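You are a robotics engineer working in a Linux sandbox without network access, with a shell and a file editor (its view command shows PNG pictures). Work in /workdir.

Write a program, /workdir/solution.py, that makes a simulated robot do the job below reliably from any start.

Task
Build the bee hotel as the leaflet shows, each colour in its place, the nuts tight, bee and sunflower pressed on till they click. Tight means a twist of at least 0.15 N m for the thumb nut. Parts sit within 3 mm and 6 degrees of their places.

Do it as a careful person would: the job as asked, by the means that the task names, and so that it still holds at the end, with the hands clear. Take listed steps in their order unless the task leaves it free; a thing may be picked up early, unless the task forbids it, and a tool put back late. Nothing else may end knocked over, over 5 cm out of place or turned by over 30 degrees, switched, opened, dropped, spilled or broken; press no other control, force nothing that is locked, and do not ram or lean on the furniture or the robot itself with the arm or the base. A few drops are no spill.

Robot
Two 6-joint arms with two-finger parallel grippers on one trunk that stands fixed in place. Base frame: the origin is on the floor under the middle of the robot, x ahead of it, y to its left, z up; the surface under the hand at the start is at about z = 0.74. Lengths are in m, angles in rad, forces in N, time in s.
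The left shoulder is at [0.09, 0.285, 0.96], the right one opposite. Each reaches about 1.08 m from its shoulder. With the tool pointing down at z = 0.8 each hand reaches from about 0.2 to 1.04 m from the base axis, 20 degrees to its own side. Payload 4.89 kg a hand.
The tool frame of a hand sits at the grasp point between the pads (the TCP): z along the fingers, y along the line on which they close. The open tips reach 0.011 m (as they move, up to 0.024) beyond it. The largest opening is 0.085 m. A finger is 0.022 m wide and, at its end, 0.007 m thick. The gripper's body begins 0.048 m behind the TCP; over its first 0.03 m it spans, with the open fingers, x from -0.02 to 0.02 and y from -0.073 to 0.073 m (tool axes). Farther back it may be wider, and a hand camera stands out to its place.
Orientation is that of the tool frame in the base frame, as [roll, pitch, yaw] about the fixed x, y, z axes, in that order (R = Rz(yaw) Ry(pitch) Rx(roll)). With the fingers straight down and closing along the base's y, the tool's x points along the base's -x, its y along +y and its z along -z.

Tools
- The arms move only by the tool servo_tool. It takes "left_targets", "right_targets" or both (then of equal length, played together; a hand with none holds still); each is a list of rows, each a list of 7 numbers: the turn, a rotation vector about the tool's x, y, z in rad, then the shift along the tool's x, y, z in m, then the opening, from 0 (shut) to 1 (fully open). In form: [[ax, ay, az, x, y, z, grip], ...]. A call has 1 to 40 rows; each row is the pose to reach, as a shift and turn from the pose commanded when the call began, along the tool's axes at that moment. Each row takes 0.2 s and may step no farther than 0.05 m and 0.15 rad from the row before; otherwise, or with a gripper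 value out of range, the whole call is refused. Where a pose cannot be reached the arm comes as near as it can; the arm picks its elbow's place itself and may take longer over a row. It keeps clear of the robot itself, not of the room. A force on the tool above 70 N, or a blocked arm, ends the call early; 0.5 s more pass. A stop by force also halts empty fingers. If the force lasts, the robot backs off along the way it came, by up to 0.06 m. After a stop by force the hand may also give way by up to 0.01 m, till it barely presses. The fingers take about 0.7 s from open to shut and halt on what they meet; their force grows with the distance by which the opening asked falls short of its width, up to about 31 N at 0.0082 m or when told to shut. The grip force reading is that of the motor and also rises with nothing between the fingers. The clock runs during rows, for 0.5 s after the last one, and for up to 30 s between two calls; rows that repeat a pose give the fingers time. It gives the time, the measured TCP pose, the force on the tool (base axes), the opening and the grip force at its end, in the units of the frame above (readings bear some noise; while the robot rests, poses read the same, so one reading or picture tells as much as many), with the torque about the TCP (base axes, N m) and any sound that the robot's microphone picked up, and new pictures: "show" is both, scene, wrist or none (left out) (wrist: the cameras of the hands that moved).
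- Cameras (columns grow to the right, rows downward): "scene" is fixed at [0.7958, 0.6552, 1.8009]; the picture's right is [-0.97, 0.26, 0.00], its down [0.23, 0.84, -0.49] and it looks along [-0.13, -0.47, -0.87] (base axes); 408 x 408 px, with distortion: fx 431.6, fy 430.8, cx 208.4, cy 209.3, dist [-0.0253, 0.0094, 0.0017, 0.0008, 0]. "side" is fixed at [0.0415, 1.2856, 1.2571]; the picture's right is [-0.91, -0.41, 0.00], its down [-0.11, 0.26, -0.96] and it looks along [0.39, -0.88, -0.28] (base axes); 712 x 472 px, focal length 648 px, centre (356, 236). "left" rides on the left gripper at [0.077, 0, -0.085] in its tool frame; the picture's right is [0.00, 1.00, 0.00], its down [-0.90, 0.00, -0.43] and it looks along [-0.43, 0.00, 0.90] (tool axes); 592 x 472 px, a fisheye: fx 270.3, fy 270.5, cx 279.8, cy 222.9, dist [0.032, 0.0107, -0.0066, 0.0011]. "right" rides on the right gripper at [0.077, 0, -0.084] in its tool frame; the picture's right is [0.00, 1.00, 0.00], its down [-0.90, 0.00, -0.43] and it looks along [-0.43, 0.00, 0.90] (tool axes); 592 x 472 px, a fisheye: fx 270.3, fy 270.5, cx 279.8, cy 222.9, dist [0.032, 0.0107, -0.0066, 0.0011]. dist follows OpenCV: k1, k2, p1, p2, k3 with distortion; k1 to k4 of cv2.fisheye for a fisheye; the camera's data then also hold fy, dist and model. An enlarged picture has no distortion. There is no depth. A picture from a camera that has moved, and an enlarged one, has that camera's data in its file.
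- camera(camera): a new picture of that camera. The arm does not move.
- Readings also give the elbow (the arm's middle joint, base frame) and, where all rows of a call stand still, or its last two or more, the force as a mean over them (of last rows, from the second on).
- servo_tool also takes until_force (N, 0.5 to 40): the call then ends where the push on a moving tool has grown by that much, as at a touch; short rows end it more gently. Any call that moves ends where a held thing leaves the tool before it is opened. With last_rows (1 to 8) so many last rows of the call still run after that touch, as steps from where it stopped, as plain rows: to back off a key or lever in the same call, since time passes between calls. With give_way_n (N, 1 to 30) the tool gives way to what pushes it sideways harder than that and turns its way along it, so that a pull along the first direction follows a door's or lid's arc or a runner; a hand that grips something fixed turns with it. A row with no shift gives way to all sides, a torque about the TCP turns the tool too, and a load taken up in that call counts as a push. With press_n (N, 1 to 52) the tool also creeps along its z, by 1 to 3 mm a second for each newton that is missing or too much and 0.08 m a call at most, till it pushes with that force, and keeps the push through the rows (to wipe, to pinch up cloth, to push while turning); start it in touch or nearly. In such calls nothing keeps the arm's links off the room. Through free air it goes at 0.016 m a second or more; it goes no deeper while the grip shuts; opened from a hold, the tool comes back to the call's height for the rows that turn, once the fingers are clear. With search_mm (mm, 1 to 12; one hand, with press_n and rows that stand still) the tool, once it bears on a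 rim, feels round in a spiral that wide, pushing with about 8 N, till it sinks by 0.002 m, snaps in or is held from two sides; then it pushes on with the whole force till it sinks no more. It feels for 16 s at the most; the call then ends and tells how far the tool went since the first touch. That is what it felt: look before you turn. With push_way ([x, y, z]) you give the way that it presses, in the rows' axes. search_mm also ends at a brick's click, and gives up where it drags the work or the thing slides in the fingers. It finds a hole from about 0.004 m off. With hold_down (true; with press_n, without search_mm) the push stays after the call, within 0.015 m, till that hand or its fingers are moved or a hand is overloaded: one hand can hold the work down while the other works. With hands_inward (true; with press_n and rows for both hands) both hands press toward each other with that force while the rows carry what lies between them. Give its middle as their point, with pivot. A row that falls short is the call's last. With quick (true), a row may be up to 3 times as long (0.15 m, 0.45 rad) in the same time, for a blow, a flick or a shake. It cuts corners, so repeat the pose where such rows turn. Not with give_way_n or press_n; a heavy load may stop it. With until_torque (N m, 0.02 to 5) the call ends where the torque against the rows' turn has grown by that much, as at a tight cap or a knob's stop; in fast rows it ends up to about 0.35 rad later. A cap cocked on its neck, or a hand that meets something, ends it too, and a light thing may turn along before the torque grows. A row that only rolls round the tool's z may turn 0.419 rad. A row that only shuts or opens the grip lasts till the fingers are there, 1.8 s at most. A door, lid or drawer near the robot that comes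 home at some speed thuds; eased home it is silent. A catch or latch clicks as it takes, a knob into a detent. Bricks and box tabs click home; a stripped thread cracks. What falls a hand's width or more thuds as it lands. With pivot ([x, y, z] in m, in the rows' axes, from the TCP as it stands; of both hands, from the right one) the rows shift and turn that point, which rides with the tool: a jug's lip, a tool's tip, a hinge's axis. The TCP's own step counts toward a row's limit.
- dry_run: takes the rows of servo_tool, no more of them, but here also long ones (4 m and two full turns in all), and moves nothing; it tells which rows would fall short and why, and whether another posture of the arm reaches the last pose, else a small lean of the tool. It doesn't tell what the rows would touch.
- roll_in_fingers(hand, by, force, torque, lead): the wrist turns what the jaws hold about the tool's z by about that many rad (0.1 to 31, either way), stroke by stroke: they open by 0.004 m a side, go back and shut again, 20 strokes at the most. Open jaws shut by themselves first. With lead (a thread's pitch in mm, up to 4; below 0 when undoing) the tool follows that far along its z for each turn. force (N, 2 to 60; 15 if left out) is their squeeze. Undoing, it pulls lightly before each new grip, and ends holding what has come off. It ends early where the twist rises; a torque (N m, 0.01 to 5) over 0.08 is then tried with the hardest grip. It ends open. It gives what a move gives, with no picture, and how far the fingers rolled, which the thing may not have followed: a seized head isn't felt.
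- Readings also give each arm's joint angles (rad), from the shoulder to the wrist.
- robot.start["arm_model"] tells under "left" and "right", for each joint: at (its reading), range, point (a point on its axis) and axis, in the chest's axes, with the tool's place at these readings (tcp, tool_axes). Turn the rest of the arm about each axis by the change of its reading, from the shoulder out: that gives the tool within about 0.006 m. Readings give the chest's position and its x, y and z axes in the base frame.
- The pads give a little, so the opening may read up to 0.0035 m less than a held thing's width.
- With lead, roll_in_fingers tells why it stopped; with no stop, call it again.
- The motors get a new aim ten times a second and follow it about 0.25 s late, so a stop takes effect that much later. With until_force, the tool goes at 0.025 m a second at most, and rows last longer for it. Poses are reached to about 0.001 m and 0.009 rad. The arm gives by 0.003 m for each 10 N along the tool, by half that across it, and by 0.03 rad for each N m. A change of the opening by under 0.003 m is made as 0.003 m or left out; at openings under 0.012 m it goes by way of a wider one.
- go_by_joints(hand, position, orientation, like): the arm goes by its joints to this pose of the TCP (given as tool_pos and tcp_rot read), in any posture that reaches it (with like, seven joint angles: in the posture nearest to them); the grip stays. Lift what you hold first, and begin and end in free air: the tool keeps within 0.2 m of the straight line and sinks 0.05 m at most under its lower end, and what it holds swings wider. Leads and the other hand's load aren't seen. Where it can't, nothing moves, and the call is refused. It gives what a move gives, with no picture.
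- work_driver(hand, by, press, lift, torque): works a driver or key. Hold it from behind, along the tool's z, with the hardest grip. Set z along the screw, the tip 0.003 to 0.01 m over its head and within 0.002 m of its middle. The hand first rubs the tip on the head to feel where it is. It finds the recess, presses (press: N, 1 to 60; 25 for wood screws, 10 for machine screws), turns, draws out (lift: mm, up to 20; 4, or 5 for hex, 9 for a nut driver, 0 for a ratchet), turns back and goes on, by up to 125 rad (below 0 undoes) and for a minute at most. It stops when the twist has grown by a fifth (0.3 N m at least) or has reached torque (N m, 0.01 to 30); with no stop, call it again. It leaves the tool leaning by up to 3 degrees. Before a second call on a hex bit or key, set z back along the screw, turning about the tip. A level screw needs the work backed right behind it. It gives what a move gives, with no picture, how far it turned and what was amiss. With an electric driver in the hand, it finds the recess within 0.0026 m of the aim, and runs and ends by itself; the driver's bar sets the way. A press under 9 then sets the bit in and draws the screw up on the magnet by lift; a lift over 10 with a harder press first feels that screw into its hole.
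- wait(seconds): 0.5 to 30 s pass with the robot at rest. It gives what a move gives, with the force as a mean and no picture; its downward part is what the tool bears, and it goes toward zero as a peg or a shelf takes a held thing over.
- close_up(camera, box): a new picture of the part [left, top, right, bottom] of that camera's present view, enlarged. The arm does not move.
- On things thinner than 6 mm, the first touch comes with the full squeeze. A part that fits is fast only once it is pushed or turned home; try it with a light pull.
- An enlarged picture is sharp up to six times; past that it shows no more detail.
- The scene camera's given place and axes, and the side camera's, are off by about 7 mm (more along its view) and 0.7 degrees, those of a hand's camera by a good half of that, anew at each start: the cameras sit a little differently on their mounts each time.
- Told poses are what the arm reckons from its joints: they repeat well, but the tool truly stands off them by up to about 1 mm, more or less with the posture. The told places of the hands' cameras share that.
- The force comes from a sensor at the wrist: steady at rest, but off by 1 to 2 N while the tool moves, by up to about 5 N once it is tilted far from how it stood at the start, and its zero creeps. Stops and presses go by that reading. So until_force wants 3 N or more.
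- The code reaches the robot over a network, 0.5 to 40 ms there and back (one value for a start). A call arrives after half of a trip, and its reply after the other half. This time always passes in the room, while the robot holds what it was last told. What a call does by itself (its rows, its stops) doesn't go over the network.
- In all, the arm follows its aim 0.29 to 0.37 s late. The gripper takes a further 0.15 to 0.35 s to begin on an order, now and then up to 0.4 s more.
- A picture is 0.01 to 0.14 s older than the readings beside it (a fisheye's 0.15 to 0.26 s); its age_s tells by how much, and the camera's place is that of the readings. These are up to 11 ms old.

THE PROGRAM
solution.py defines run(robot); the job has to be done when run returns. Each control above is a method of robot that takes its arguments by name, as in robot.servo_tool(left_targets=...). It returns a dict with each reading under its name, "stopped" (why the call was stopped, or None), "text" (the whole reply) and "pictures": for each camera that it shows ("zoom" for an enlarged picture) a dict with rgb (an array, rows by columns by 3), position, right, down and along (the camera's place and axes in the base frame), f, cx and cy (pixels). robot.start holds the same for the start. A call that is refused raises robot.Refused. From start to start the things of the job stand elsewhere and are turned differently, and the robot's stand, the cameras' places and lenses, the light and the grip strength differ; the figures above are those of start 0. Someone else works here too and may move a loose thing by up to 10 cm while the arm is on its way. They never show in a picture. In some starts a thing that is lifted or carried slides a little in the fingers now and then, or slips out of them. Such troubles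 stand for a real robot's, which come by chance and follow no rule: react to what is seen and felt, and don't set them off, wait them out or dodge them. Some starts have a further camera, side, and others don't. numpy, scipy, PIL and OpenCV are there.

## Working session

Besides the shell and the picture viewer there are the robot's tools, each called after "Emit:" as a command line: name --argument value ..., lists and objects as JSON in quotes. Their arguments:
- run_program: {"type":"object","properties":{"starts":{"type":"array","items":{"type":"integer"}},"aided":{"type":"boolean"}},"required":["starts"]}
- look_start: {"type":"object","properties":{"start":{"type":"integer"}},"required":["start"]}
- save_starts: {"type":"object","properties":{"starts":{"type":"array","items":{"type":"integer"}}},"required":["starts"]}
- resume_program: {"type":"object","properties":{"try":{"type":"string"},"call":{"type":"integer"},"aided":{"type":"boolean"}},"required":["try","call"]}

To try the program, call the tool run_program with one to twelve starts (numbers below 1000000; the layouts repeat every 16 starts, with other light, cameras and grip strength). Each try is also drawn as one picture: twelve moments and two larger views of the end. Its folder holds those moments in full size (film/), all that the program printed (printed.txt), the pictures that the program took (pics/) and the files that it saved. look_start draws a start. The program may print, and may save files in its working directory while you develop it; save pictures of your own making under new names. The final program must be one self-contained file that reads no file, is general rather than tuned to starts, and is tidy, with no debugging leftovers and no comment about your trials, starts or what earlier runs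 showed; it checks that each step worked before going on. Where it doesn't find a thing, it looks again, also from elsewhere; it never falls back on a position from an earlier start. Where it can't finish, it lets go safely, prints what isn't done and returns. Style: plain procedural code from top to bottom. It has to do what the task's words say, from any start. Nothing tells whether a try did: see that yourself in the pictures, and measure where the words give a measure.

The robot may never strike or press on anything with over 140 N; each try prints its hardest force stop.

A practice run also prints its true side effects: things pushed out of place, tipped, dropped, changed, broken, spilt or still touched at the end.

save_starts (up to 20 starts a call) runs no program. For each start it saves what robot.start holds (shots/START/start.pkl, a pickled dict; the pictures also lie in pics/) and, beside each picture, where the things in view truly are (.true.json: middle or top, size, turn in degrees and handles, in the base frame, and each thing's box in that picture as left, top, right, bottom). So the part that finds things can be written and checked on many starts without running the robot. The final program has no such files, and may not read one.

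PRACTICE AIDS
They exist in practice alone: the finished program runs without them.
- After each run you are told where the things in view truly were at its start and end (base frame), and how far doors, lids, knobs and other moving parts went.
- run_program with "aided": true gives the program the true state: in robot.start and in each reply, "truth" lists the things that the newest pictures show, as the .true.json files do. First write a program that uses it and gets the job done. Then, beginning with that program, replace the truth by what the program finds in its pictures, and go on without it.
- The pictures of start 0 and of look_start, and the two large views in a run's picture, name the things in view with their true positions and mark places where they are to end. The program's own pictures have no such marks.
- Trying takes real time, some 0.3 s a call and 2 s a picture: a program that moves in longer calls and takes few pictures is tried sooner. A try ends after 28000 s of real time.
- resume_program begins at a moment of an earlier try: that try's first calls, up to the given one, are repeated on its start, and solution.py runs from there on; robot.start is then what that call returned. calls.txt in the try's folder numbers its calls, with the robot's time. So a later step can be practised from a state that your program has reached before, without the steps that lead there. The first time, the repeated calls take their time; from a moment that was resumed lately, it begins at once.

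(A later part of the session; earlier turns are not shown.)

```bash
cd /workdir/dev/src; cat 65_fallen.py 70_fit.py 80_run.py
```

```text
# ---------------------------------------------------------------- standing up a part that has fallen

# Where a part can be pinched, however it lies: a frame on it whose y the fingers close along, and the width there.
SLAT_FACES = [(frame(x, 0, 52) @ way, 10.0) for x in (-20, 0, 20) for way in BOTH_WAYS]
SLAT_EDGES = [(frame(x, 0, 33) @ twist([angle, 0, 0, 0, 0, 0]), 66.0)
              for x in (-20, 20) for angle in (np.pi / 2, -np.pi / 2)]
PINCHES = {
    'cane': [(frame(z=z) @ side, 23.6) for z in (28, 40) for side in ANY_SIDE],
    'slat': SLAT_FACES + SLAT_EDGES,
    'rim': [(raised(seat, 6), 32.0) for seat in GRIPS['rim']['seats']],
    'nut': [(raised(side, z), 25.8) for z in (9, 6.2) for side in ANY_SIDE],
    'sunflower': [(raised(side, 10), 15.0) for side in ANY_SIDE]
    + [(frame(z=3, yaw=np.radians(a + 90)), 37.0) for a in range(0, 360, 36)],
    'bee': [(raised(way, 7), 18.0) for way in BOTH_WAYS]
    + [(frame(z=6, yaw=np.pi / 2) @ way, 32.0) for way in BOTH_WAYS],
}
PINCH_SPARE = 13.0


def pinch_at(seat, width, angle):
    return seat @ pointing_down(0, angle) @ frame(z=7 - fingertip_reach(width))


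def cheapest_pinch(thing):
    """The best way to take a part as it lies; one that lets the same hand stand it up counts as better."""
    points, floor = points_of(resting_things()), points_of([thing])[:, 2].min()
    points = points[norm(points - middle_of(thing), axis=1) < 450]
    options = []
    for pose in (thing['pose'] @ flip for flip in same_ways_up(thing)):
        for (seat, width), angle in itertools.product(PINCHES[thing['kind']], ALL_ROUND):
            tool = pose @ pinch_at(seat, width, angle)
            rise = max(0.0, floor + 1.5 - corners_of(tool, gripper_boxes(width)[:2])[:, 2].min())
            if tilt_of(tool) < MOST_TILT and rise * np.cos(tilt_of(tool)) < 5:
                grasp = inv(pose) @ raised(tool, rise)
                short = max(0.0, tilt_of(grasp) - MOST_TILT)
                cost = 3 * tilt_of(tool) ** 2 + 3 * tilt_of(grasp) + 30 * short + 8 * abs(tool[2, 1])
                options += [dict(cost=cost, hand=hand, thing=thing, pose=pose, grasp=grasp, width=width)
                            for hand in HANDS]
    best = dict(cost=np.inf)
    for plan in sorted(options, key=lambda one: one['cost']):
        for back in (0, 20, 45):
            if plan['cost'] < best['cost']:
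                tool = plan['pose'] @ plan['grasp'] @ frame(z=-back)
                plan['cost'] += cost_at(plan['hand'], tool, plan['width'] + PINCH_SPARE, points, 80)
        best = min(best, plan, key=lambda one: one['cost'])
    return best


def pinch(plan):
    """Comes at a fallen part along the fingers, after another look, and shuts them on it."""
    hand, thing = plan['hand'], plan['thing']
    thing['pose'] = plan['pose']
    print('pinch', name_of(thing), hand, plan['width'], 'cost %.1f tilt %.2f after %.2f' % (plan['cost'], tilt_of(plan['pose'] @ plan['grasp']), tilt_of(plan['grasp'])))  # dev
    travel(hand, thing['pose'] @ plan['grasp'] @ frame(z=-45), plan['width'] + PINCH_SPARE)
    pic, axes = zoom(hand, surroundings(thing, 8)), frame(*middle_of(thing))
    pose = search(pic, thing, thing['pose'], [0, 0, 0.05, 3, 3, 0], axes)
    pose, share, hits = measure([pic], thing, pose, [0, 0, .02, 1, 1, 0], axes=axes)
    print('  relook share %.2f hits %d' % (share, hits), (pose - thing['pose'])[:3, 3].round(2))  # dev
    dev_show(pic, 'relook')  # dev
    if share < 0.5 and hits > 0:
        raise Missing(f'the fallen {name_of(thing)} is not where it was')
    thing['pose'] = pose
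    move(hand, pose @ plan['grasp'] @ frame(z=-38), 3.0)
    shut_on(plan)


def drag_clear(thing):
    """Presses the shut fingertips on a part that is hemmed in, and slides it toward free room."""
    own, points = points_of([thing]), points_of([other for other in resting_things() if other is not thing])
    in_the_way = cKDTree(points[points[:, 2] > own[:, 2].min() + 3])
    shift = max((np.r_[polar(35, bearing), 0] for bearing in range(0, 360, 15)),
                key=lambda way: sum(in_the_way.query(own + part * way)[0].min() for part in (0.25, 0.5, 1)))
    middle = middle_of(thing)
    top = own[norm(own[:, :2] - middle[:2], axis=1) < 14][:, 2].max()
    tools = [frame(*middle[:2], top + fingertip_reach(0)) @ pointing_down(yaw) for yaw in ALL_ROUND]
    costs = {(hand, k): sum(cost_at(hand, frame(*part * shift) @ tool, 0, points, 80) for part in (0, 0.5, 1))
             for hand in HANDS for k, tool in enumerate(tools) if not load_of(hands[hand])}
    hand, k = min(costs, key=costs.get)
    if costs[hand, k] == np.inf:
        raise Missing(f'no hand can get at the {name_of(thing)}')
    print('drag', name_of(thing), hand, shift.round())  # dev
    travel(hand, raised(tools[k], 25), 0.0)
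    if move(hand, raised(tools[k], -10), 2.0, until_force=4)['stopped']:
        move(hand, frame(*shift) @ tool_of(hand), 3.0, press_n=6)
    move(hand, raised(tool_of(hand), 30), 5.0)
    return middle + shift


def bring_out(thing):
    """Slides a part that no hand can take toward free room; one seen only from afar is first searched for anew."""
    if thing['holder']:
        raise Trouble(f'no hand can bring the {name_of(thing)} to its place')
    if not (thing['examined'] and examine(thing, drag_clear(thing))):
        forget(thing)
        raise Missing(f'the {name_of(thing)} cannot be taken where it seemed to be')


def hand_over(giver, thing):
    """Passes a slat that is held by its edges to the other hand, which takes it by its faces."""
    taker, side = other_hand(giver), 1 if giver == 'left' else -1
    giver_points = np.vstack([body(oblong(*box[:4]), *box[4:])['points'] for box in gripper_boxes(FULL_OPENING)])
    points = points_of(resting_things())
    meeting = raised(free_spots(thing)[0], 150)[:3, 3]
    best = dict(cost=np.inf)
    for flip, (seat, width), tilt, yaw in itertools.product(same_ways_up(thing), SLAT_FACES, TILTS, (0, 0.5, -0.5)):
        held, grasp = thing['pose'] @ flip, pinch_at(seat, width, tilt)
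        turn = Rotation.align_vectors([[0, -side, -1], [0, side, -1]], [held[2, :3], grasp[:3, 2]])[0]
        pose = frame(*meeting, yaw) @ twist([*turn.as_rotvec(), 0, 0, 0]) @ frame(*-extent_of(thing)[0])
        cost = abs(tilt) + abs(yaw)
        if cost < best['cost']:
            cost += 5 * cost_at(taker, pose @ grasp, width + 24, carried(pose @ inv(held), giver_points), 0)
        for hand, tool in ((giver, pose @ inv(held)), (taker, pose @ grasp)):
            if cost < best['cost']:
                cost += cost_at(hand, tool, FULL_OPENING, points, 0) + cost_at(hand, tool @ frame(z=-70), 0, points, 0)
        if cost < best['cost']:
            best = dict(cost=cost, hand=taker, thing=thing, pose=pose, held=held, grasp=grasp, width=width)
            best['note'] = seat[:3, 3], tilt, yaw  # dev
    if best['cost'] == np.inf:
        raise Trouble('the hands find no place to meet')
    print('hand over', round(best['cost'], 1), best['note'], meeting.round())  # dev
    travel(giver, best['pose'] @ inv(best['held']))
    measure_in_hand(giver, thing)
    thing['pose'] = min((thing['pose'] @ flip for flip in same_ways_up(thing)),
                        key=lambda pose: norm(pose - best['held']))
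    thing['plan']['grasp'] = inv(thing['pose'])
    hands[taker]['asked'] = best['width'] + 24
    play(taker, way_to(taker, pose_of(thing) @ best['grasp'] @ frame(z=-70)))
    try:
        shut_on(best)
        note_held(best)
    finally:
        empty = taker if load_of(hands[giver]) else giver
        set_opening(empty, hands[empty]['opening'] + 19)
        move(empty, tool_of(empty) @ frame(z=-70), 8.0)


def stand_up_one():
    """Takes a step toward having the fallen parts upright on the table, and looks at what came of it."""
    thing = next((one for one in things if one['fallen'] and one['holder']), None)
    for hand, state in hands.items():
        for other in load_of(state):
            if other is not thing:
                set_down(hand, other)
    if thing is None:
        fallen = sorted((one for one in things if one['fallen']), key=lambda one: -middle_of(one)[2])
        plan = min((cheapest_pinch(one) for one in fallen), key=lambda one: one['cost'])
        thing = plan.get('thing', fallen[0])
        if plan['cost'] < np.inf:
            pinch(plan)
            lift(plan)
    if thing['holder'] is None:
        spot = drag_clear(thing)
    else:
        if thing['plan']['width'] == SLAT_EDGES[0][1]:
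            hand_over(thing['plan']['hand'], thing)
        set_down(thing['plan']['hand'], thing)
        spot = middle_of(thing)
    if not examine(thing, spot):
        forget(thing)
        raise Missing(f'the {name_of(thing)} is not where it was left')


# ---------------------------------------------------------------- fitting a part

# For each kind: the height over its place at which it begins to fit, and how near it must come in the fingers.
FITS = {'cane': (30, 24), 'slat': (10, 5), 'rim': (18, 2.5), 'nut': (9, 7.3), 'sunflower': (6, 4.2), 'bee': (6, 2.5)}
TIGHT = 0.2                  # N m at the wrist: the twist asked for, and a margin for the sensor's noise
THREAD_PITCH = 1.0
ROUND_A_NUT = GRIPS['nut']['width'] + GRIPS['nut']['spare']    # the opening at which the fingers turn freely


def put_in_place(hand, thing, place):
    """Carries a part over its place and lowers it in; where it sticks, it looks and tries again."""
    board = first('board')
    mouth, near_enough = FITS[thing['kind']]
    height = CARRY_HEIGHT - 8 - place[2, 3]
    tool = tool_for(thing, board['pose'] @ place)
    if not (reaches(hand, tool, -4) and reaches(hand, raised(tool, height), -4)):
        set_down(hand, thing)
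        raise Trouble(f'the {name_of(thing)} has to be taken anew')
    travel(hand, raised(tool, height))
    for offset in ((0, 0), (0, 0), polar(0.9, 0), polar(0.9, 120), polar(0.9, 240)):
        if not grips(hand, thing):
            raise Trouble(f'the {name_of(thing)} slipped out')
        measure_in_hand(hand, thing)
        measure_stand(hand, board)
        target = board['pose'] @ frame(*offset) @ place
        left = lower(hand, thing, target, 66 if thing['colour'] == 'white' else mouth, release_height(thing) or -2.5)
        # The bee can swivel between the pads as it meets its peg, and it cannot be turned once it has clicked.
        if left < near_enough and (thing['kind'] != 'bee' or turn_from(hand, thing, target) < np.radians(3.5)):
            thing.update(holder=board, pose=place)
            return
        move(hand, raised(tool_of(hand), 9), 3.0)
    raise Trouble(f'the {name_of(thing)} does not go in')


def press(hand, force):
    play(hand, [tool_of(hand)] * 12, press_n=force, push_way=[float(v) for v in -tool_of(hand)[2, :3]])


def push_home(hand, thing, force):
    """Presses on a part with the shut fingertips, and returns how far it then stands above its place."""
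    tool = pose_of(thing) @ thing['plan']['grasp']
    lowest_tip = np.array([-11 * np.sign(round(tool[2, 0], 1)), 0, fingertip_reach(0)])
    spot = raised(pose_of(thing) @ thing['plan']['seat'], GRIPS[thing['kind']]['top'])
    tool[:3, 3] += spot[:3, 3] - carried(tool, lowest_tip)
    travel(hand, raised(tool, 35), 0.0)
    touched = move(hand, raised(tool, -5), 2.0, until_force=5)['stopped']
    if touched:
        press(hand, force)
    height = tool_of(hand)[2, 3] - tool[2, 3]
    print('  pushed', bool(touched), round(height, 2), hands[hand]['force'])  # dev
    move(hand, raised(tool_of(hand), 25), 5.0)
    if not touched:
        forget(thing)
        raise Missing(f'the {name_of(thing)} is not in its place')
    return height


def check_seated(hand, thing):
    height = height_over_place(hand, thing)
    if (height is None or height > 1.8) and push_home(hand, thing, 10) > 2.2:
        raise Trouble(f'the {name_of(thing)} does not go home')
    if thing['kind'] == 'bee' and turn_from(hand, thing, pose_of(thing)) > np.radians(6):
        raise Trouble('the bee sits askew on its peg')


def check_clicked(hand, thing):
    for force in (25, 40, None):
        if 'snap' in link['heard'] or 'click' in link['heard']:
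            return
        if force:
            push_home(hand, thing, force)
    raise Trouble(f'the {name_of(thing)} does not click')


def turn_wrist(hand, angle, step, **options):
    """Turns the wrist about the line of the fingers; an angle above 0 screws a nut on."""
    count = int(np.ceil(abs(angle) / step))
    rows = [[0, 0, float(angle * (k + 1) / count), 0, 0, 0, hands[hand]['asked'] / FULL_OPENING] for k in range(count)]
    return call('servo_tool', **{hand + '_targets': rows}, **options)


def tool_on_nut(hand, nut, wrist_roll, height):
    upright = frame(*raised(pose_of(nut), height)[:3, 3])
    return upright @ grasp_at('nut', frame(yaw=posture(hand, upright @ pointing_down())[0] + wrist_roll), 0)


def free_rolls(hand, nut):
    """The widest range over which the wrist can roll above a nut with the hand clear of all that stands around."""
    points = points_of([thing for thing in resting_things() if thing['holder'] is None and thing['kind'] != 'board'])
    blocked = [-2.9] + [angle for angle in np.arange(-2.7, 2.8, 0.2)
                        if clearance(hand, tool_on_nut(hand, nut, angle, 0), gripper_boxes(40), points) < 12] + [2.9]
    widest = np.diff(blocked).argmax()
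    return blocked[widest] + 0.2, blocked[widest + 1] - 0.2


def start_thread(hand, nut):
    """Gives a nut that rests on the tip of its stud a first part turn, so that it stays on."""
    stud = frame(*pose_of(nut)[:3, 3])
    angle = np.clip(posture(hand, tool_of(hand))[2] - free_rolls(hand, nut)[0], 0.1, 1.5)
    play(hand, [stud @ frame(yaw=-a) @ inv(stud) @ tool_of(hand) for a in np.linspace(0, angle, 13)], press_n=3)


def screw_on(hand, nut, height):
    """Spins a nut down in strokes, then turns it on in small steps, and tells whether the twist got high enough.

    The hand presses down as it turns, so that the hotel does not turn along on the table."""
    low, high = free_rolls(hand, nut)
    stroke, idle, twists = max(0.4, high - low - 0.8), [], []
    for _ in range(12):
        reply = move(hand, tool_on_nut(hand, nut, high, max(height, 0.0)), 4.0, until_force=6)
        idle.append(reply[hand + '_torque'][2])
        if not reply['stopped']:
            set_opening(hand, 0)
        if not grips(hand, nut):
            raise Trouble('the fingers did not get hold of the nut')
        print('  stroke %.1f h %.1f z %.1f idle %.2f' % (stroke, height, (tool_of(hand) - tool_on_nut(hand, nut, high, 0))[2, 3], idle[-1]), end='')  # dev
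        reply = turn_wrist(hand, stroke, 0.4, press_n=7, until_torque=0.1)
        print(' -> roll %.2f T %.2f z %.1f' % (posture(hand, tool_of(hand))[2], reply[hand + '_torque'][2], (tool_of(hand) - tool_on_nut(hand, nut, high, 0))[2, 3]), hands[hand]['force'], reply['time_s'])  # dev
        if reply['stopped']:
            break
        set_opening(hand, ROUND_A_NUT)
        turn_wrist(hand, -stroke, 0.4)
        height -= stroke / (2 * np.pi) * THREAD_PITCH
    else:
        return False
    for _ in range(8):
        twists.append(turn_wrist(hand, 0.1, 0.1, press_n=8)[hand + '_torque'][2] - np.mean(idle))
        if sum(reading >= TIGHT for reading in twists) == 2:
            break
    print('  twists', np.round(twists, 2), 'z %.1f' % (tool_of(hand) - tool_on_nut(hand, nut, high, 0))[2, 3])  # dev
    return sum(reading >= TIGHT for reading in twists) == 2


def tighten(hand, nut):
    """Screws a nut on until it is tight, and sees that it then lies on the rim."""
    tight = False
    for _ in range(7):
        travel(hand, tool_on_nut(hand, nut, free_rolls(hand, nut)[1], 32), ROUND_A_NUT)
        measure_stand(hand, first('board'))
        height = height_over_place(hand, nut)
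        if height is None:
            forget(nut)
            raise Missing('the nut is not on its stud')
        if tight and height < 2.5:
            return
        tight = screw_on(hand, nut, height)
        let_go(hand, nut)
    raise Trouble('the nut does not get tight')


def rests_in(thing, place):
    """Whether a loose part stands in this place of the board, though it may not be home yet."""
    offset = inv(first('board')['pose'] @ place) @ pose_of(thing)
    askew = min(abs(wrapped(yaw_of(offset) - turn)) for turn in GRIPS[thing['kind']]['turns'])
    return (thing['holder'] is None and norm(offset[:2, 3]) < 3 and offset[2, 3] < FITS[thing['kind']][0] - 1
            and (askew < 0.08 or thing['kind'] in ('cane', 'nut')))


def fit(kind, colour, place):
    """Goes on with a step of the leaflet from where it stands, and tells whether it is done."""
    board = first('board')
    if any(thing['fallen'] for thing in things):
        stand_up_one()
        return False
    parts = [thing for thing in all_like(kind, colour) if not thing['done']]
    if not parts:
        raise Missing(f'no {name_of(new_thing(kind, colour))} is to be seen')
    for thing in parts:
        if link['plan'] and rests_in(thing, place):
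            thing.update(holder=board, pose=place @ frame(yaw=link['plan']['turn']), plan=link['plan'])
    thing = next((one for one in parts if one['holder'] and one['holder']['kind'] != 'rack'), None)
    if thing is None:
        if not within_reach(board['pose']) and not any(rim['done'] for rim in all_like('rim', None)):
            draw_board_nearer()
            return False
        plan = plan_for(parts, place)
        if plan is None:
            bring_out(parts[0])
            return False
        link['plan'], thing = plan, plan['thing']
        if not take_hold(plan):
            return False
        lift(plan)
        if not plan['direct']:
            set_down(plan['hand'], thing)
            return False
    hand, snaps_on = thing['plan']['hand'], kind in ('sunflower', 'bee')
    if thing['holder'] is not board:
        link['heard'] = ''
        put_in_place(hand, thing, place @ frame(yaw=thing['plan']['turn']))
        if kind == 'nut':
            start_thread(hand, thing)
        if snaps_on:
            press(hand, 20)
        let_go(hand, thing)
    if snaps_on:
        check_clicked(hand, thing)
    if kind == 'nut':
        tighten(hand, thing)
    else:
        check_seated(hand, thing)
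    thing['done'] = True
    return True


# ---------------------------------------------------------------- the job

def begin(robot):
    link['robot'] = robot
    take_readings(robot.start)
    for hand, state in hands.items():
        first_joint = robot.start['arm_model'][hand]['point'][0]
        state['shoulder'] = 1000 * (np.array(robot.start['chest position']) + first_joint)
        state['lens'] = wide_picture(hand, robot.start)


def look_round():
    pics = survey_pictures()
    find_furniture(pics)
    for hand in HANDS[::-1]:
        calibrate(hand)
    find_parts(pics, untouched=True)
    return True


def free_hands():
    """Takes both hands up out of the work, and tells whether a part has slipped out of one."""
    slipped = False
    for hand, state in hands.items():
        for thing in load_of(state):
            set_opening(hand, 0)
            if not grips(hand, thing):
                forget(thing)
                slipped = True
        if state['asked'] == 0 and not load_of(state):
            set_opening(hand, state['opening'] + LETTING_GO)
        move(hand, at_carry_height(hand, tool_of(hand), boxes_with_load(hand)), 8.0)
    return slipped


def persist(action, *arguments):
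    """Repeats an action until it is done; after any failure it frees the hands and, if need be, looks round again."""
    trouble, look_again = None, False
    for _ in range(20):
        try:
            if trouble:
                look_again |= free_hands()
            if look_again:
                find_parts(survey_pictures())
            trouble, look_again = None, False
            if action(*arguments):
                return
        except Exception as new_trouble:
            trouble = new_trouble
            if not isinstance(trouble, Trouble): import traceback; print('Trouble: BUG', traceback.format_exc())  # dev
            look_again |= isinstance(trouble, Missing)
            print(f'Trouble: {trouble}.')
            dev_save()  # dev
    raise Trouble(trouble or 'the step makes no headway')


def withdraw(hand):
    """Stands what a hand still holds on the table, and takes the hand away from the work."""
    try:
        for thing in load_of(hands[hand]):
            set_down(hand, thing)
        park(hand)
    except Trouble as trouble:
        print(f'The {hand} hand stays where it is: {trouble}.')


def run(robot):
    begin(robot)
    steps = list(STEPS)
    try:
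        persist(look_round)
        while steps:
            dev_save()  # dev
            persist(fit, *steps[0])
            steps.pop(0)
        print('The bee hotel is built.')
    except Trouble as trouble:
        print(f'Stopped, as {trouble}. Not done:', ', '.join(name_of(new_thing(*step[:2])) for step in steps))
        with contextlib.suppress(Trouble):
            free_hands()
    for hand in HANDS:
        withdraw(hand)
```

```bash
cd /workdir/dev/src; cat 30_arms.py 45_leaflet.py 50_look.py
```

```text
# ---------------------------------------------------------------- the arms

FULL_OPENING = 85.0
LONGEST_STRETCH = 806.0      # from the shoulder to the end of the forearm
WIDEST_ROLL = 2.9
CARRY_HEIGHT = 108.0         # of whatever hangs lowest, above the table
CAMERA_PLACE = np.array([77.0, 0.0, -85.0])

link = dict(robot=None, surveys=0, heard='', plan=None)
hands = {hand: dict(new_thing('hand'), asked=FULL_OPENING, not_reached=[]) for hand in HANDS}


class Trouble(Exception):
    """A step did not work; the message says how."""


class Missing(Trouble):
    """A thing is not where it was last seen."""


def take_readings(reply):
    for hand, state in hands.items():
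        if hand + '_tool_pos' in reply:
            state['pose'] = frame(*np.array(reply[hand + '_tool_pos']) * 1000)
            state['pose'][:3, :3] = Rotation.from_euler('xyz', reply[hand + '_tcp_rot']).as_matrix()
            state['opening'] = reply[hand + '_grip_width'] * 1000
            state['force'] = np.array(reply[hand + '_ft_force'])


def call(control, **arguments):
    try:
        reply = getattr(link['robot'], control)(**arguments)
    except link['robot'].Refused as refusal:
        raise Trouble(f'{control} was refused: {refusal}')
    take_readings(reply)
    link['heard'] += ' '.join(line for line in reply['text'].splitlines() if line.startswith('heard'))
    return reply


def tool_of(hand):
    return hands[hand]['pose']


def other_hand(hand):
    return HANDS[1 - HANDS.index(hand)]


def pointing_down(yaw=0.0, tilt=0.0):
    """The tool's axes with the fingers down, then tilted about the line on which they close."""
    return frame(yaw=yaw) @ twist([0, np.pi - tilt, 0, 0, 0, 0])


def posture(hand, tool):
    """The arm's pan and stretch, the wrist's roll, and the middles of the two wrist housings."""
    side = 1 if hand == 'left' else -1
    shoulder = hands[hand]['shoulder']
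    wrist = tool[:3, 3] - 242 * tool[:3, 2] - shoulder
    pan = np.arctan2(wrist[1], wrist[0]) + side * np.arcsin(min(1.0, 134 / norm(wrist[:2])))
    across = np.array([-np.sin(pan), np.cos(pan), 0])
    ahead = np.cross(tool[:3, 2], across)
    ahead /= norm(ahead)
    housings = np.array([wrist - 100 * ahead, wrist - 100 * ahead + side * 134 * across])
    roll = np.arctan2(-tool[:3, 1] @ ahead, tool[:3, 1] @ np.cross(ahead, tool[:3, 2]))
    return pan, norm(housings[1]), roll, housings + shoulder


def reaches(hand, tool, spare=0.0):
    """Whether the arm takes this pose well within its ranges, clear of the trunk and of the other hand's resting place.

    The tool must not point far to the arm's side, since two axes of the wrist line up there."""
    pan, stretch, roll, housings = posture(hand, tool)
    sideways = tool[1, 2] * np.cos(pan) - tool[0, 2] * np.sin(pan)
    from_trunk = norm((housings[0] - hands[hand]['shoulder'])[::2])
    from_other = norm(tool[:2, 3] - 242 * tool[:2, 2] - rest_pose(other_hand(hand))[:2, 3])
    return (190 < stretch < LONGEST_STRETCH - spare and abs(roll) < WIDEST_ROLL - spare / 40 and abs(pan) < 1.25
            and abs(sideways) < 0.73 - spare / 200 and from_trunk > 195 + 2 * spare and from_other > 130 + 2 * spare)


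def between(hand, start, goal, step):
    """Poses on a straight way, turning the way round that keeps the wrist within its range."""
    ends = []
    for pose in (start, goal):
        axis = np.cross(-UP, pose[:3, 2])
        lean = axis / (norm(axis) + 1e-12) * np.arccos(np.clip(-pose[2, 2], -1, 1))
        yaw = yaw_of(twist([*-lean, 0, 0, 0]) @ pose @ inv(pointing_down()))
        pan, _, roll, _ = posture(hand, pose)
        ends.append(np.r_[lean, pose[:3, 3], pan + roll + wrapped(yaw - pan - roll)])
    change = ends[1] - ends[0]
    count = int(max(norm(change[3:6]) / step, (norm(change[:3]) + abs(change[6])) / 0.13)) + 1
    return [twist(e[:6]) @ pointing_down(e[6]) for e in np.linspace(ends[0], ends[1], count + 1)[1:]]


def play(hand, poses, **options):
    """Runs the tool through these poses, a row for each, in as many calls as that takes."""
    while True:
        rows = []
        for pose in poses[:40]:
            change = inv(tool_of(hand)) @ pose
            turn = Rotation.from_matrix(change[:3, :3]).as_rotvec()
            if norm(turn) > 2.7:
                break
            rows.append([*map(float, turn), *map(float, change[:3, 3] / 1000), hands[hand]['asked'] / FULL_OPENING])
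        reply = call('servo_tool', **{hand + '_targets': rows}, **options)
        poses = poses[len(rows):]
        if reply['stopped'] or not poses:
            return reply


def move(hand, goal, step=40.0, **options):
    return play(hand, between(hand, tool_of(hand), goal, step) + [goal] * 2, **options)


def set_opening(hand, opening):
    hands[hand]['asked'] = float(np.clip(opening, 0, FULL_OPENING))
    return play(hand, [tool_of(hand)] * 2)


# ---------------------------------------------------------------- keeping clear

def resting_things():
    return [thing for thing in things if all(thing['holder'] is not state for state in hands.values())]


def boxes_with_load(hand):
    """The hand's boxes, and one around what it holds."""
    boxes = gripper_boxes(max(hands[hand]['opening'], hands[hand]['asked']))
    for thing in load_of(hands[hand]):
        corners = carried(thing['pose'], np.vstack([one['corners'] for one in SHAPES[thing['kind']]['bodies']]))
        boxes = np.vstack([boxes, np.c_[corners.min(0), corners.max(0)].ravel()])
    return boxes


def corners_of(tool, boxes):
    return carried(tool, np.vstack([boxes[:, [i, j, k]] for i in (0, 1) for j in (2, 3) for k in (4, 5)]))


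def clearance(hand, tool, boxes, points):
    """The least gap, up to 40 mm, from the hand and wrist to these points, the table top and the walls."""
    local = carried(inv(tool), points)
    local = local[(norm(local[:, :2], axis=1) < 170) & (local[:, 2] < boxes[:, 5].max() + 40)]
    gaps = [norm(np.maximum(boxes[:, None, ::2] - local, local - boxes[:, None, 1::2]).clip(0), axis=2).min(initial=40)]
    gaps.append(corners_of(tool, boxes[6:15])[:, 2].min() - table_height[hand])
    housings = posture(hand, tool)[3]
    gaps.append(housings[:, 2].min() - table_height[hand] - 90)
    tall = points[points[:, 2] > housings[:, 2].min() - 110]
    gaps.append(norm(tall - housings[:, None], axis=2).min(initial=200) - 68)
    if first('table'):
        walls = first('table')['pose'][:2, 3] * [1, -1] + [400, 650]
        gaps.append((walls - corners_of(tool, boxes)[:, :2] * [1, -1]).min())
        gaps.append((walls - housings[:, :2] * [1, -1]).min() - 68)
    return min(gaps)


def at_carry_height(hand, tool, boxes, height=CARRY_HEIGHT):
    return raised(tool, max(0.0, table_height[hand] + height - corners_of(tool, boxes)[:, 2].min()))


def way_to(hand, goal):
    """Poses that lead up, over the things on the table, and down to the goal."""
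    start, boxes, points = tool_of(hand), boxes_with_load(hand), points_of(resting_things())
    best = -np.inf, None
    for height, pull in ((0, 0), (0, 60), (0, 140), (50, 0), (50, 140), (170, 0), (170, 220)):
        ends = [at_carry_height(hand, pose, boxes) for pose in (start, goal)]
        vias = [at_carry_height(hand, pose, boxes, CARRY_HEIGHT + height) for pose in ends]
        for via in vias:
            inward = hands[hand]['shoulder'][:2] - via[:2, 3]
            via[:2, 3] += inward / norm(inward) * min(pull, max(0.0, norm(inward) - 480))
        stops = [ends[0], *vias, ends[1]] if height or pull else ends
        across = [pose for a, b in zip(stops, stops[1:]) for pose in between(hand, a, b, 40)]
        if all(reaches(hand, pose, -5) for pose in across):
            gap = min(clearance(hand, pose, boxes, points) for pose in across)
            if gap > best[0]:
                best = gap, between(hand, start, ends[0], 30) + [ends[0]] + across + between(hand, ends[1], goal, 30)
            if gap > 14:
                break
    if best[0] < 3:
        raise Trouble(f'the {hand} hand has no clear way')
    return best[1]


def travel(hand, goal, opening=None):
    """Takes a hand to a pose in free air, after the other one has made room."""
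    if norm(tool_of(other_hand(hand))[:3, 3] - rest_pose(other_hand(hand))[:3, 3]) > 30:
        park(other_hand(hand))
    if opening is not None:
        hands[hand]['asked'] = opening
    near = raised(goal, 10)
    hands[hand]['not_reached'].append(goal)
    stopped = play(hand, way_to(hand, near) + between(hand, near, goal, 5.5) + [goal] * 2)['stopped']
    arrived = not stopped and norm(tool_of(hand)[:3, 3] - goal[:3, 3]) < 8
    if arrived or stopped and 'held thing' in stopped:
        hands[hand]['not_reached'].pop()
    if not arrived:
        raise Trouble(f'the {hand} hand was held up on its way: {stopped or "it fell short"}')


def rest_pose(hand):
    return frame(440, 450 if hand == 'left' else -450, 1050) @ pointing_down()


def park(hand):
    play(hand, way_to(hand, rest_pose(hand)))


# ---------------------------------------------------------------- what the leaflet shows

CANE_FLOOR, GROOVE_FLOOR = 16.0, 6.0
RIM_SEAT = GROOVE_FLOOR + 66
RIM_TOP = RIM_SEAT + 9

# In the leaflet's order: the kind and colour of each part, and its place in the board's frame.
STEPS = (
    [('cane', 'brown', frame(0, 0, CANE_FLOOR))]
    + [('cane', colour, frame(*polar(29, first_angle + a), CANE_FLOOR))
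       for colour, first_angle in (('beige', 0), ('green', 60)) for a in (0, 120, 240)]
    + [('slat', colour, frame(*polar(65.5, first_angle + a), GROOVE_FLOOR, np.radians(first_angle + a + 90)))
       for colour, first_angle in (('yellow', 0), ('white', 60)) for a in (0, 120, 240)]
    + [('rim', None, frame(0, 0, RIM_SEAT))]
    + [('nut', None, frame(*stud, RIM_TOP)) for stud in STUDS]
    + [('sunflower', None, frame(*PEGS[1], RIM_TOP)), ('bee', None, frame(*PEGS[0], RIM_TOP))])


# ---------------------------------------------------------------- looking

def wide_picture(hand, reply):
    return prepare(reply['pictures'][hand], hand, tool_of(hand), hands[hand]['opening'], load_of(hands[hand]))


def zoom(hand, points):
    """An enlarged picture of these points."""
    lens = hands[hand]['lens']
    pixels = project(dict(lens, told=tool_of(hand) @ inv(lens['tool']) @ lens['told']), points)
    size = np.array(lens['rgb'].shape[1::-1])
    side = np.clip(np.ptp(pixels, axis=0).max() + 12, 96, 400)
    corner = np.clip((pixels.min(0) + pixels.max(0) - side) / 2, 0, size - side - 1)
    reply = call('close_up', camera=hand, box=[int(v) for v in (*corner, *(corner + side))])
    return prepare(reply['pictures']['zoom'], hand, tool_of(hand), hands[hand]['opening'])


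def surroundings(thing, margin):
    points = points_of([thing])[::5]
    return np.vstack([points + [x, y, 0] for x in (-margin, margin) for y in (-margin, margin)])


def survey_pictures():
    """Pictures of the whole table, taken from somewhat different places each time."""
    link['surveys'] += 1
    shift = polar(35 * (link['surveys'] > 1), 130 * link['surveys'])
    pics = []
    for hand, ys in (('left', (370, 90)), ('right', (-170, -450))):
        stops = [(x, y) for y, xs in zip(ys, ((480, 650, 810), (810, 650, 480))) for x in xs]
        for x, y in stops if hand == 'right' else stops[::-1]:
            goal = frame(x + shift[0], y + shift[1], 1065) @ pointing_down(0, 0.25 if x > 800 else 0)
            while not reaches(hand, goal, 5):
                goal = frame(x=-10) @ goal
            travel(hand, goal, None if load_of(hands[hand]) else FULL_OPENING)
            pics.append(wide_picture(hand, call('camera', camera=hand)))
    return pics


# For a search of the table: the size of a cell, the turns to try in degrees, and the least score.
SEARCHES = {
    'table': (10, [0], 0.4), 'leaflet': (5, range(-12, 13, 2), 0.4), 'board': (4, range(0, 360, 6), 0.22),
    'rack': (3, range(-180, 0, 5), 0.3), 'rim': (2, range(0, 60, 6), 0.45), 'slat': (2, range(0, 180, 6), 0.5),
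    'cane': (2, [0], 0.33), 'sunflower': (2, [0], 0.45), 'nut': (2, [0], 0.42), 'bee': (2, range(0, 360, 20), 0.25)}

# What lies on the table, the largest first: kind, colour and how many.
KIT = (('rim', None, 1), ('rack', 'yellow', 1), ('rack', 'white', 1), ('slat', 'yellow', 3), ('slat', 'white', 3),
       ('cane', 'green', 3), ('cane', 'brown', 1), ('cane', 'beige', 3), ('sunflower', None, 1), ('nut', None, 3),
       ('bee', None, 1))


def table_area():
    x, y = first('table')['pose'][:2, 3]
    return x - 370, x + 340, y - 620, y + 620


def find(pics, thing, area, turns=None, avoid=()):
    """Searches the area for a thing, and tells whether it is there; turns count from its known one."""
    cell, all_turns, least = SEARCHES[thing['kind']]
    yaws = np.radians(all_turns) if turns is None else yaw_of(thing['pose']) + np.radians(turns)
    score, pose = match(pics, thing, area, cell, yaws, avoid=avoid)
    print('  find', name_of(thing), round(score, 2), pose[:2, 3].round(), np.degrees(yaw_of(pose)).round())  # dev
    if score > least:
        thing['pose'] = pose
    return score > least


def find_furniture(pics):
    for kind in ('table', 'leaflet', 'board'):
        thing = first(kind) or new_thing(kind)
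        if not find(pics, thing, (550, 1000, -350, 200) if kind == 'table' else table_area()):
            raise Trouble(f'the {kind} was not found')
        things[:] = others_than(thing) + [thing]


def check_places(pics):
    """Follows the board and the racks, and forgets the parts that are no longer where they were."""
    for thing in list(things):
        if thing['kind'] in ('board', 'rack'):
            find(pics, thing, around(thing['pose'], 130), range(-45, 46, 3))
        elif thing['tries'] > 1 or thing['kind'] in GRIPS and thing['holder'] is None and (
                thing['fallen'] or not find(pics, thing, around(thing['pose'], 6), [0])):
            forget(thing)


def find_parts(pics, untouched=False):
    """Searches the table for the things that are missing; once the work has begun, they may lie any way up."""
    check_places(pics)
    for kind, colour, count in KIT:
        for _ in range(count - len(all_like(kind, colour))):
            thing = new_thing(kind, colour)
            new = [thing] + [new_thing('slat', colour, slot, thing) for slot in RACK_SLOTS if kind == 'rack']
            standing = [other for other in things if other['holder'] is None]
            things.extend(new)
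            if not (find(pics, thing, table_area(), avoid=standing) if untouched or kind == 'rack'
                    else any(examine(thing, spot) for spot in stray_spots(pics, thing))):
                del things[-len(new):]


def spread_views(hand, point, count):
    """Poses from which a hand's camera sees the point, turned and leaning as differently as the arm allows."""
    points, boxes = points_of(resting_things()), gripper_boxes(FULL_OPENING)
    leans = [(0, 0)] + [polar(lean, bearing) for lean in (0.3, 0.55) for bearing in range(0, 360, 45)]
    poses = [twist([*lean, 0, *point]) @ pointing_down(yaw) @ frame(-25, 0, -185)
             for lean in leans for yaw in np.radians(range(0, 360, 45))]
    poses = [pose for pose in poses if reaches(hand, pose, 12) and clearance(hand, pose, boxes, points) > 30]
    traits = np.array([np.r_[2.5 * pose[:2, 2], pose[:2, 0]] for pose in poses])
    chosen = [0] if poses else []
    while 0 < len(chosen) < min(count, len(poses)):
        chosen.append(norm(traits[:, None] - traits[chosen], axis=2).min(1).argmax())
    return sorted((poses[k] for k in chosen), key=lambda pose: posture(hand, pose)[2])


def calibrate(hand):
    """Finds how a hand's camera sits on its mount, from views of the board."""
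    board, seen = first('board'), []
    for view in spread_views(hand, board['pose'][:3, 3] + 30 * UP, 6):
        travel(hand, view, FULL_OPENING)
        pic = zoom(hand, surroundings(board, 6))
        yaws = yaw_of(board['pose']) + np.radians(range(-6, 7, 2))
        pose = match([pic], board, around(board['pose'], 25), 1.5, yaws)[1]
        pose, share, hits = measure([pic], board, pose, [.03, .03, .05, 8, 8, 15], (5, 4, 3, 2, 1, 0.6))
        print('  view share %.2f hits %d' % (share, hits))  # dev
        if share > 0.55 and hits > 200:
            seen.append(observe(pic, board, pose, 0.6))
    if len(seen) < 3:
        raise Trouble(f'the {hand} camera did not see the board well')

    def all_misses(change):
        """The change holds twists of the board and of the camera, and the arm's own error in each view."""
        return np.concatenate([misses(one, frame(*shift) @ board['pose'] @ twist(change[:6]),
                                      one['pic']['told'] @ twist(change[6:12]))
                               for one, shift in zip(seen, change[12:].reshape(-1, 3))])

    slack = [.001, .001, .1, 20, 20, 1, .01, .01, .01, 4, 4, 8] + [0.4] * 3 * len(seen)
    change = np.zeros(len(slack))
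    for noise in (8, 3, 1):
        change = solve(all_misses, change, slack, noise)
    print('calibrated', hand, len(seen), change[6:9].round(4), change[9:12].round(2), change[:6].round(3), np.median(abs(all_misses(change))).round(3), abs(change[12:]).max().round(2))  # dev
    if np.median(abs(all_misses(change))) > 0.4 or abs(change[12:]).max() > 2.2:
        raise Trouble('the views of the board do not agree')
    camera_error[hand] = twist(change[6:12])
    board['pose'] = board['pose'] @ twist(change[:6])
    table_height[hand] = board['pose'][2, 3]


# The turns, in degrees from the known one, that are tried when a part is looked at closely.
CLOSE_TURNS = {'cane': [0], 'nut': [0], 'slat': range(-6, 7, 2), 'board': range(-6, 7, 2),
               'sunflower': range(-18, 18, 4), 'bee': range(0, 360, 8),
               'rim': [a + b for a in range(0, 360, 60) for b in range(-6, 7, 3)]}


def locate(hand, thing, radius):
    """Measures a resting part that should lie within the radius of its known place."""
    pic = zoom(hand, surroundings(thing, radius))
    known = pose_of(thing)
    base = known[2, 3] - table_height[hand]
    base = RACK_SLOTS[0][2, 3] if thing['holder'] else base if base > 4 else 0.0
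    turns = np.radians(CLOSE_TURNS[thing['kind']])
    turning = len(turns) > 1
    score, pose = match([pic], thing, around(known, radius), 1.0, yaw_of(known) + turns, base)
    guesses = [pose, frame(*known[:2, 3], pose[2, 3], yaw_of(pose))]
    if thing['kind'] == 'bee':
        guesses.append(pose @ frame(yaw=np.pi))
    spans = [0, 0, 0.06 * turning, 12 if thing['kind'] == 'slat' else 3, 3, 0]
    fits = [measure([pic], thing, search(pic, thing, guess, spans), [0, 0, 0.1 * turning, 2, 2, 0.15])
            for guess in guesses]
    pose, share, hits = max(fits, key=lambda one: one[1])
    print('  shares', np.round([one[1] for one in fits], 2), end='')  # dev
    print('  locate', name_of(thing), 'score %.2f share %.2f hits %d' % (score, share, hits), (pose - known)[:3, 3].round(2), np.degrees(wrapped(yaw_of(pose) - yaw_of(known))).round(1))  # dev
    if share < (0.4 if score > 0.4 else 0.85) or hits < 15:
        dev_show(pic, 'locate failed')  # dev
        raise Missing(f'the {name_of(thing)} is not where it was')
    set_pose(thing, pose)
    dev_show(pic, 'locate')  # dev


def measure_stand(hand, stand):
    """Measures where a rack, or the board with all that is fitted to it, stands now."""
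    pic = zoom(hand, surroundings(stand, 3))
    pose = search(pic, stand, stand['pose'], [0, 0, 0.15, 12, 12, 0])
    pose, share, hits = measure([pic], stand, pose, [.002, .002, .03, 3, 3, 0.7], (1.5, 1.0, 1.0))
    print('  %s share %%.2f hits %%d' % stand['kind'].replace('board', 'hotel') % (share, hits), (pose - stand['pose'])[:3, 3].round(2), np.degrees(wrapped(yaw_of(pose) - yaw_of(stand['pose']))).round(2), pose[:2, 2].round(4))  # dev
    if share < 0.66 or hits < 40:
        dev_show(pic, 'hotel failed')  # dev
        raise Missing(f'the {name_of(stand)} is not where it was')
    stand['pose'] = frame(*pose[:3, 3], yaw_of(pose))
    dev_show(pic, 'hotel')  # dev


def measure_in_hand(hand, thing):
    """Measures how a part sits between the pads, where it may have slid or turned."""
    pic, tool = zoom(hand, surroundings(thing, 4)), tool_of(hand)
    level = np.arctan(tool[2, 0] / tool[2, 2])
    axes = tool @ frame(z=fingertip_reach(hands[hand]['opening']) - 6) @ twist([0, level, 0, 0, 0, 0])
    thing['pose'][1, 3] = inv(thing['plan']['grasp'])[1, 3] + (inv(tool) @ pic['told'])[1, 3]
    sag = 0.02 if thing['kind'] == 'rim' else 0.004
    swivel = 0.15 if thing['kind'] in ('bee', 'sunflower') else 0.0
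    fits = []
    for pitch, slide, handicap in ((0.15, 6, 0.0), (0.0, 3, 0.0), (0.5, 14, 0.08)):
        pose = search(pic, thing, pose_of(thing), [0, pitch, swivel * (slide < 14), slide, 1.5, slide], axes)
        pose, share, hits = measure([pic], thing, pose, [sag, .03, .006 + swivel / 2, 1, .5, 1], axes=axes)
        change = inv(axes) @ pose @ inv(pose_of(thing)) @ axes  # dev
        print('  in hand share %.2f hits %d' % (share, hits), change[:3, 3].round(2), Rotation.from_matrix(change[:3, :3]).as_rotvec().round(4))  # dev
        if share - handicap > 0.6 and hits > 15:
            fits.append((share - handicap, pose))
            if share > 0.85:
                break
    if fits:
        set_pose(thing, max(fits, key=lambda one: one[0])[1])
    dev_show(pic, 'inhand' if fits else 'inhand failed')  # dev


def height_over_place(hand, thing):
    """Measures how far a part on the board stands above its place; gives None where it is not seen."""
    pic = zoom(hand, surroundings(thing, 8))
    known = pose_of(thing)
    fits = [measure([pic], thing, search(pic, thing, known, [0, 0, 0, 1.5, 1.5, rise]), [.01, .01, .01, .7, .7, 2])
            for rise in (3, 25)]
    pose, share, hits = max(fits, key=lambda one: one[1])
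    print('  fitted share %.2f hits %d' % (share, hits), (inv(known) @ pose)[:3, 3].round(2), np.round([one[1] for one in fits], 2))  # dev
    dev_show(pic, 'fitted')  # dev
    return pose[2, 3] - known[2, 3] if share > 0.6 and hits > 15 else None


def turn_from(hand, thing, target):
    """Measures the angle by which a part at its place is turned from the way that the target points."""
    pic, axes = zoom(hand, surroundings(thing, 8)), raised(pose_of(thing), 8)
    pose = search(pic, thing, pose_of(thing), [0, 0, 0.2, 3, 2, 2], axes)
    pose = measure([pic], thing, pose, [.01, .02, .1, 1, 1, 1], axes=axes)[0]
    print('  turn angle %.1f' % np.degrees(wrapped(yaw_of(pose) - yaw_of(target))))  # dev
    dev_show(pic, 'turn')  # dev
    return abs(wrapped(yaw_of(pose) - yaw_of(target)))
```

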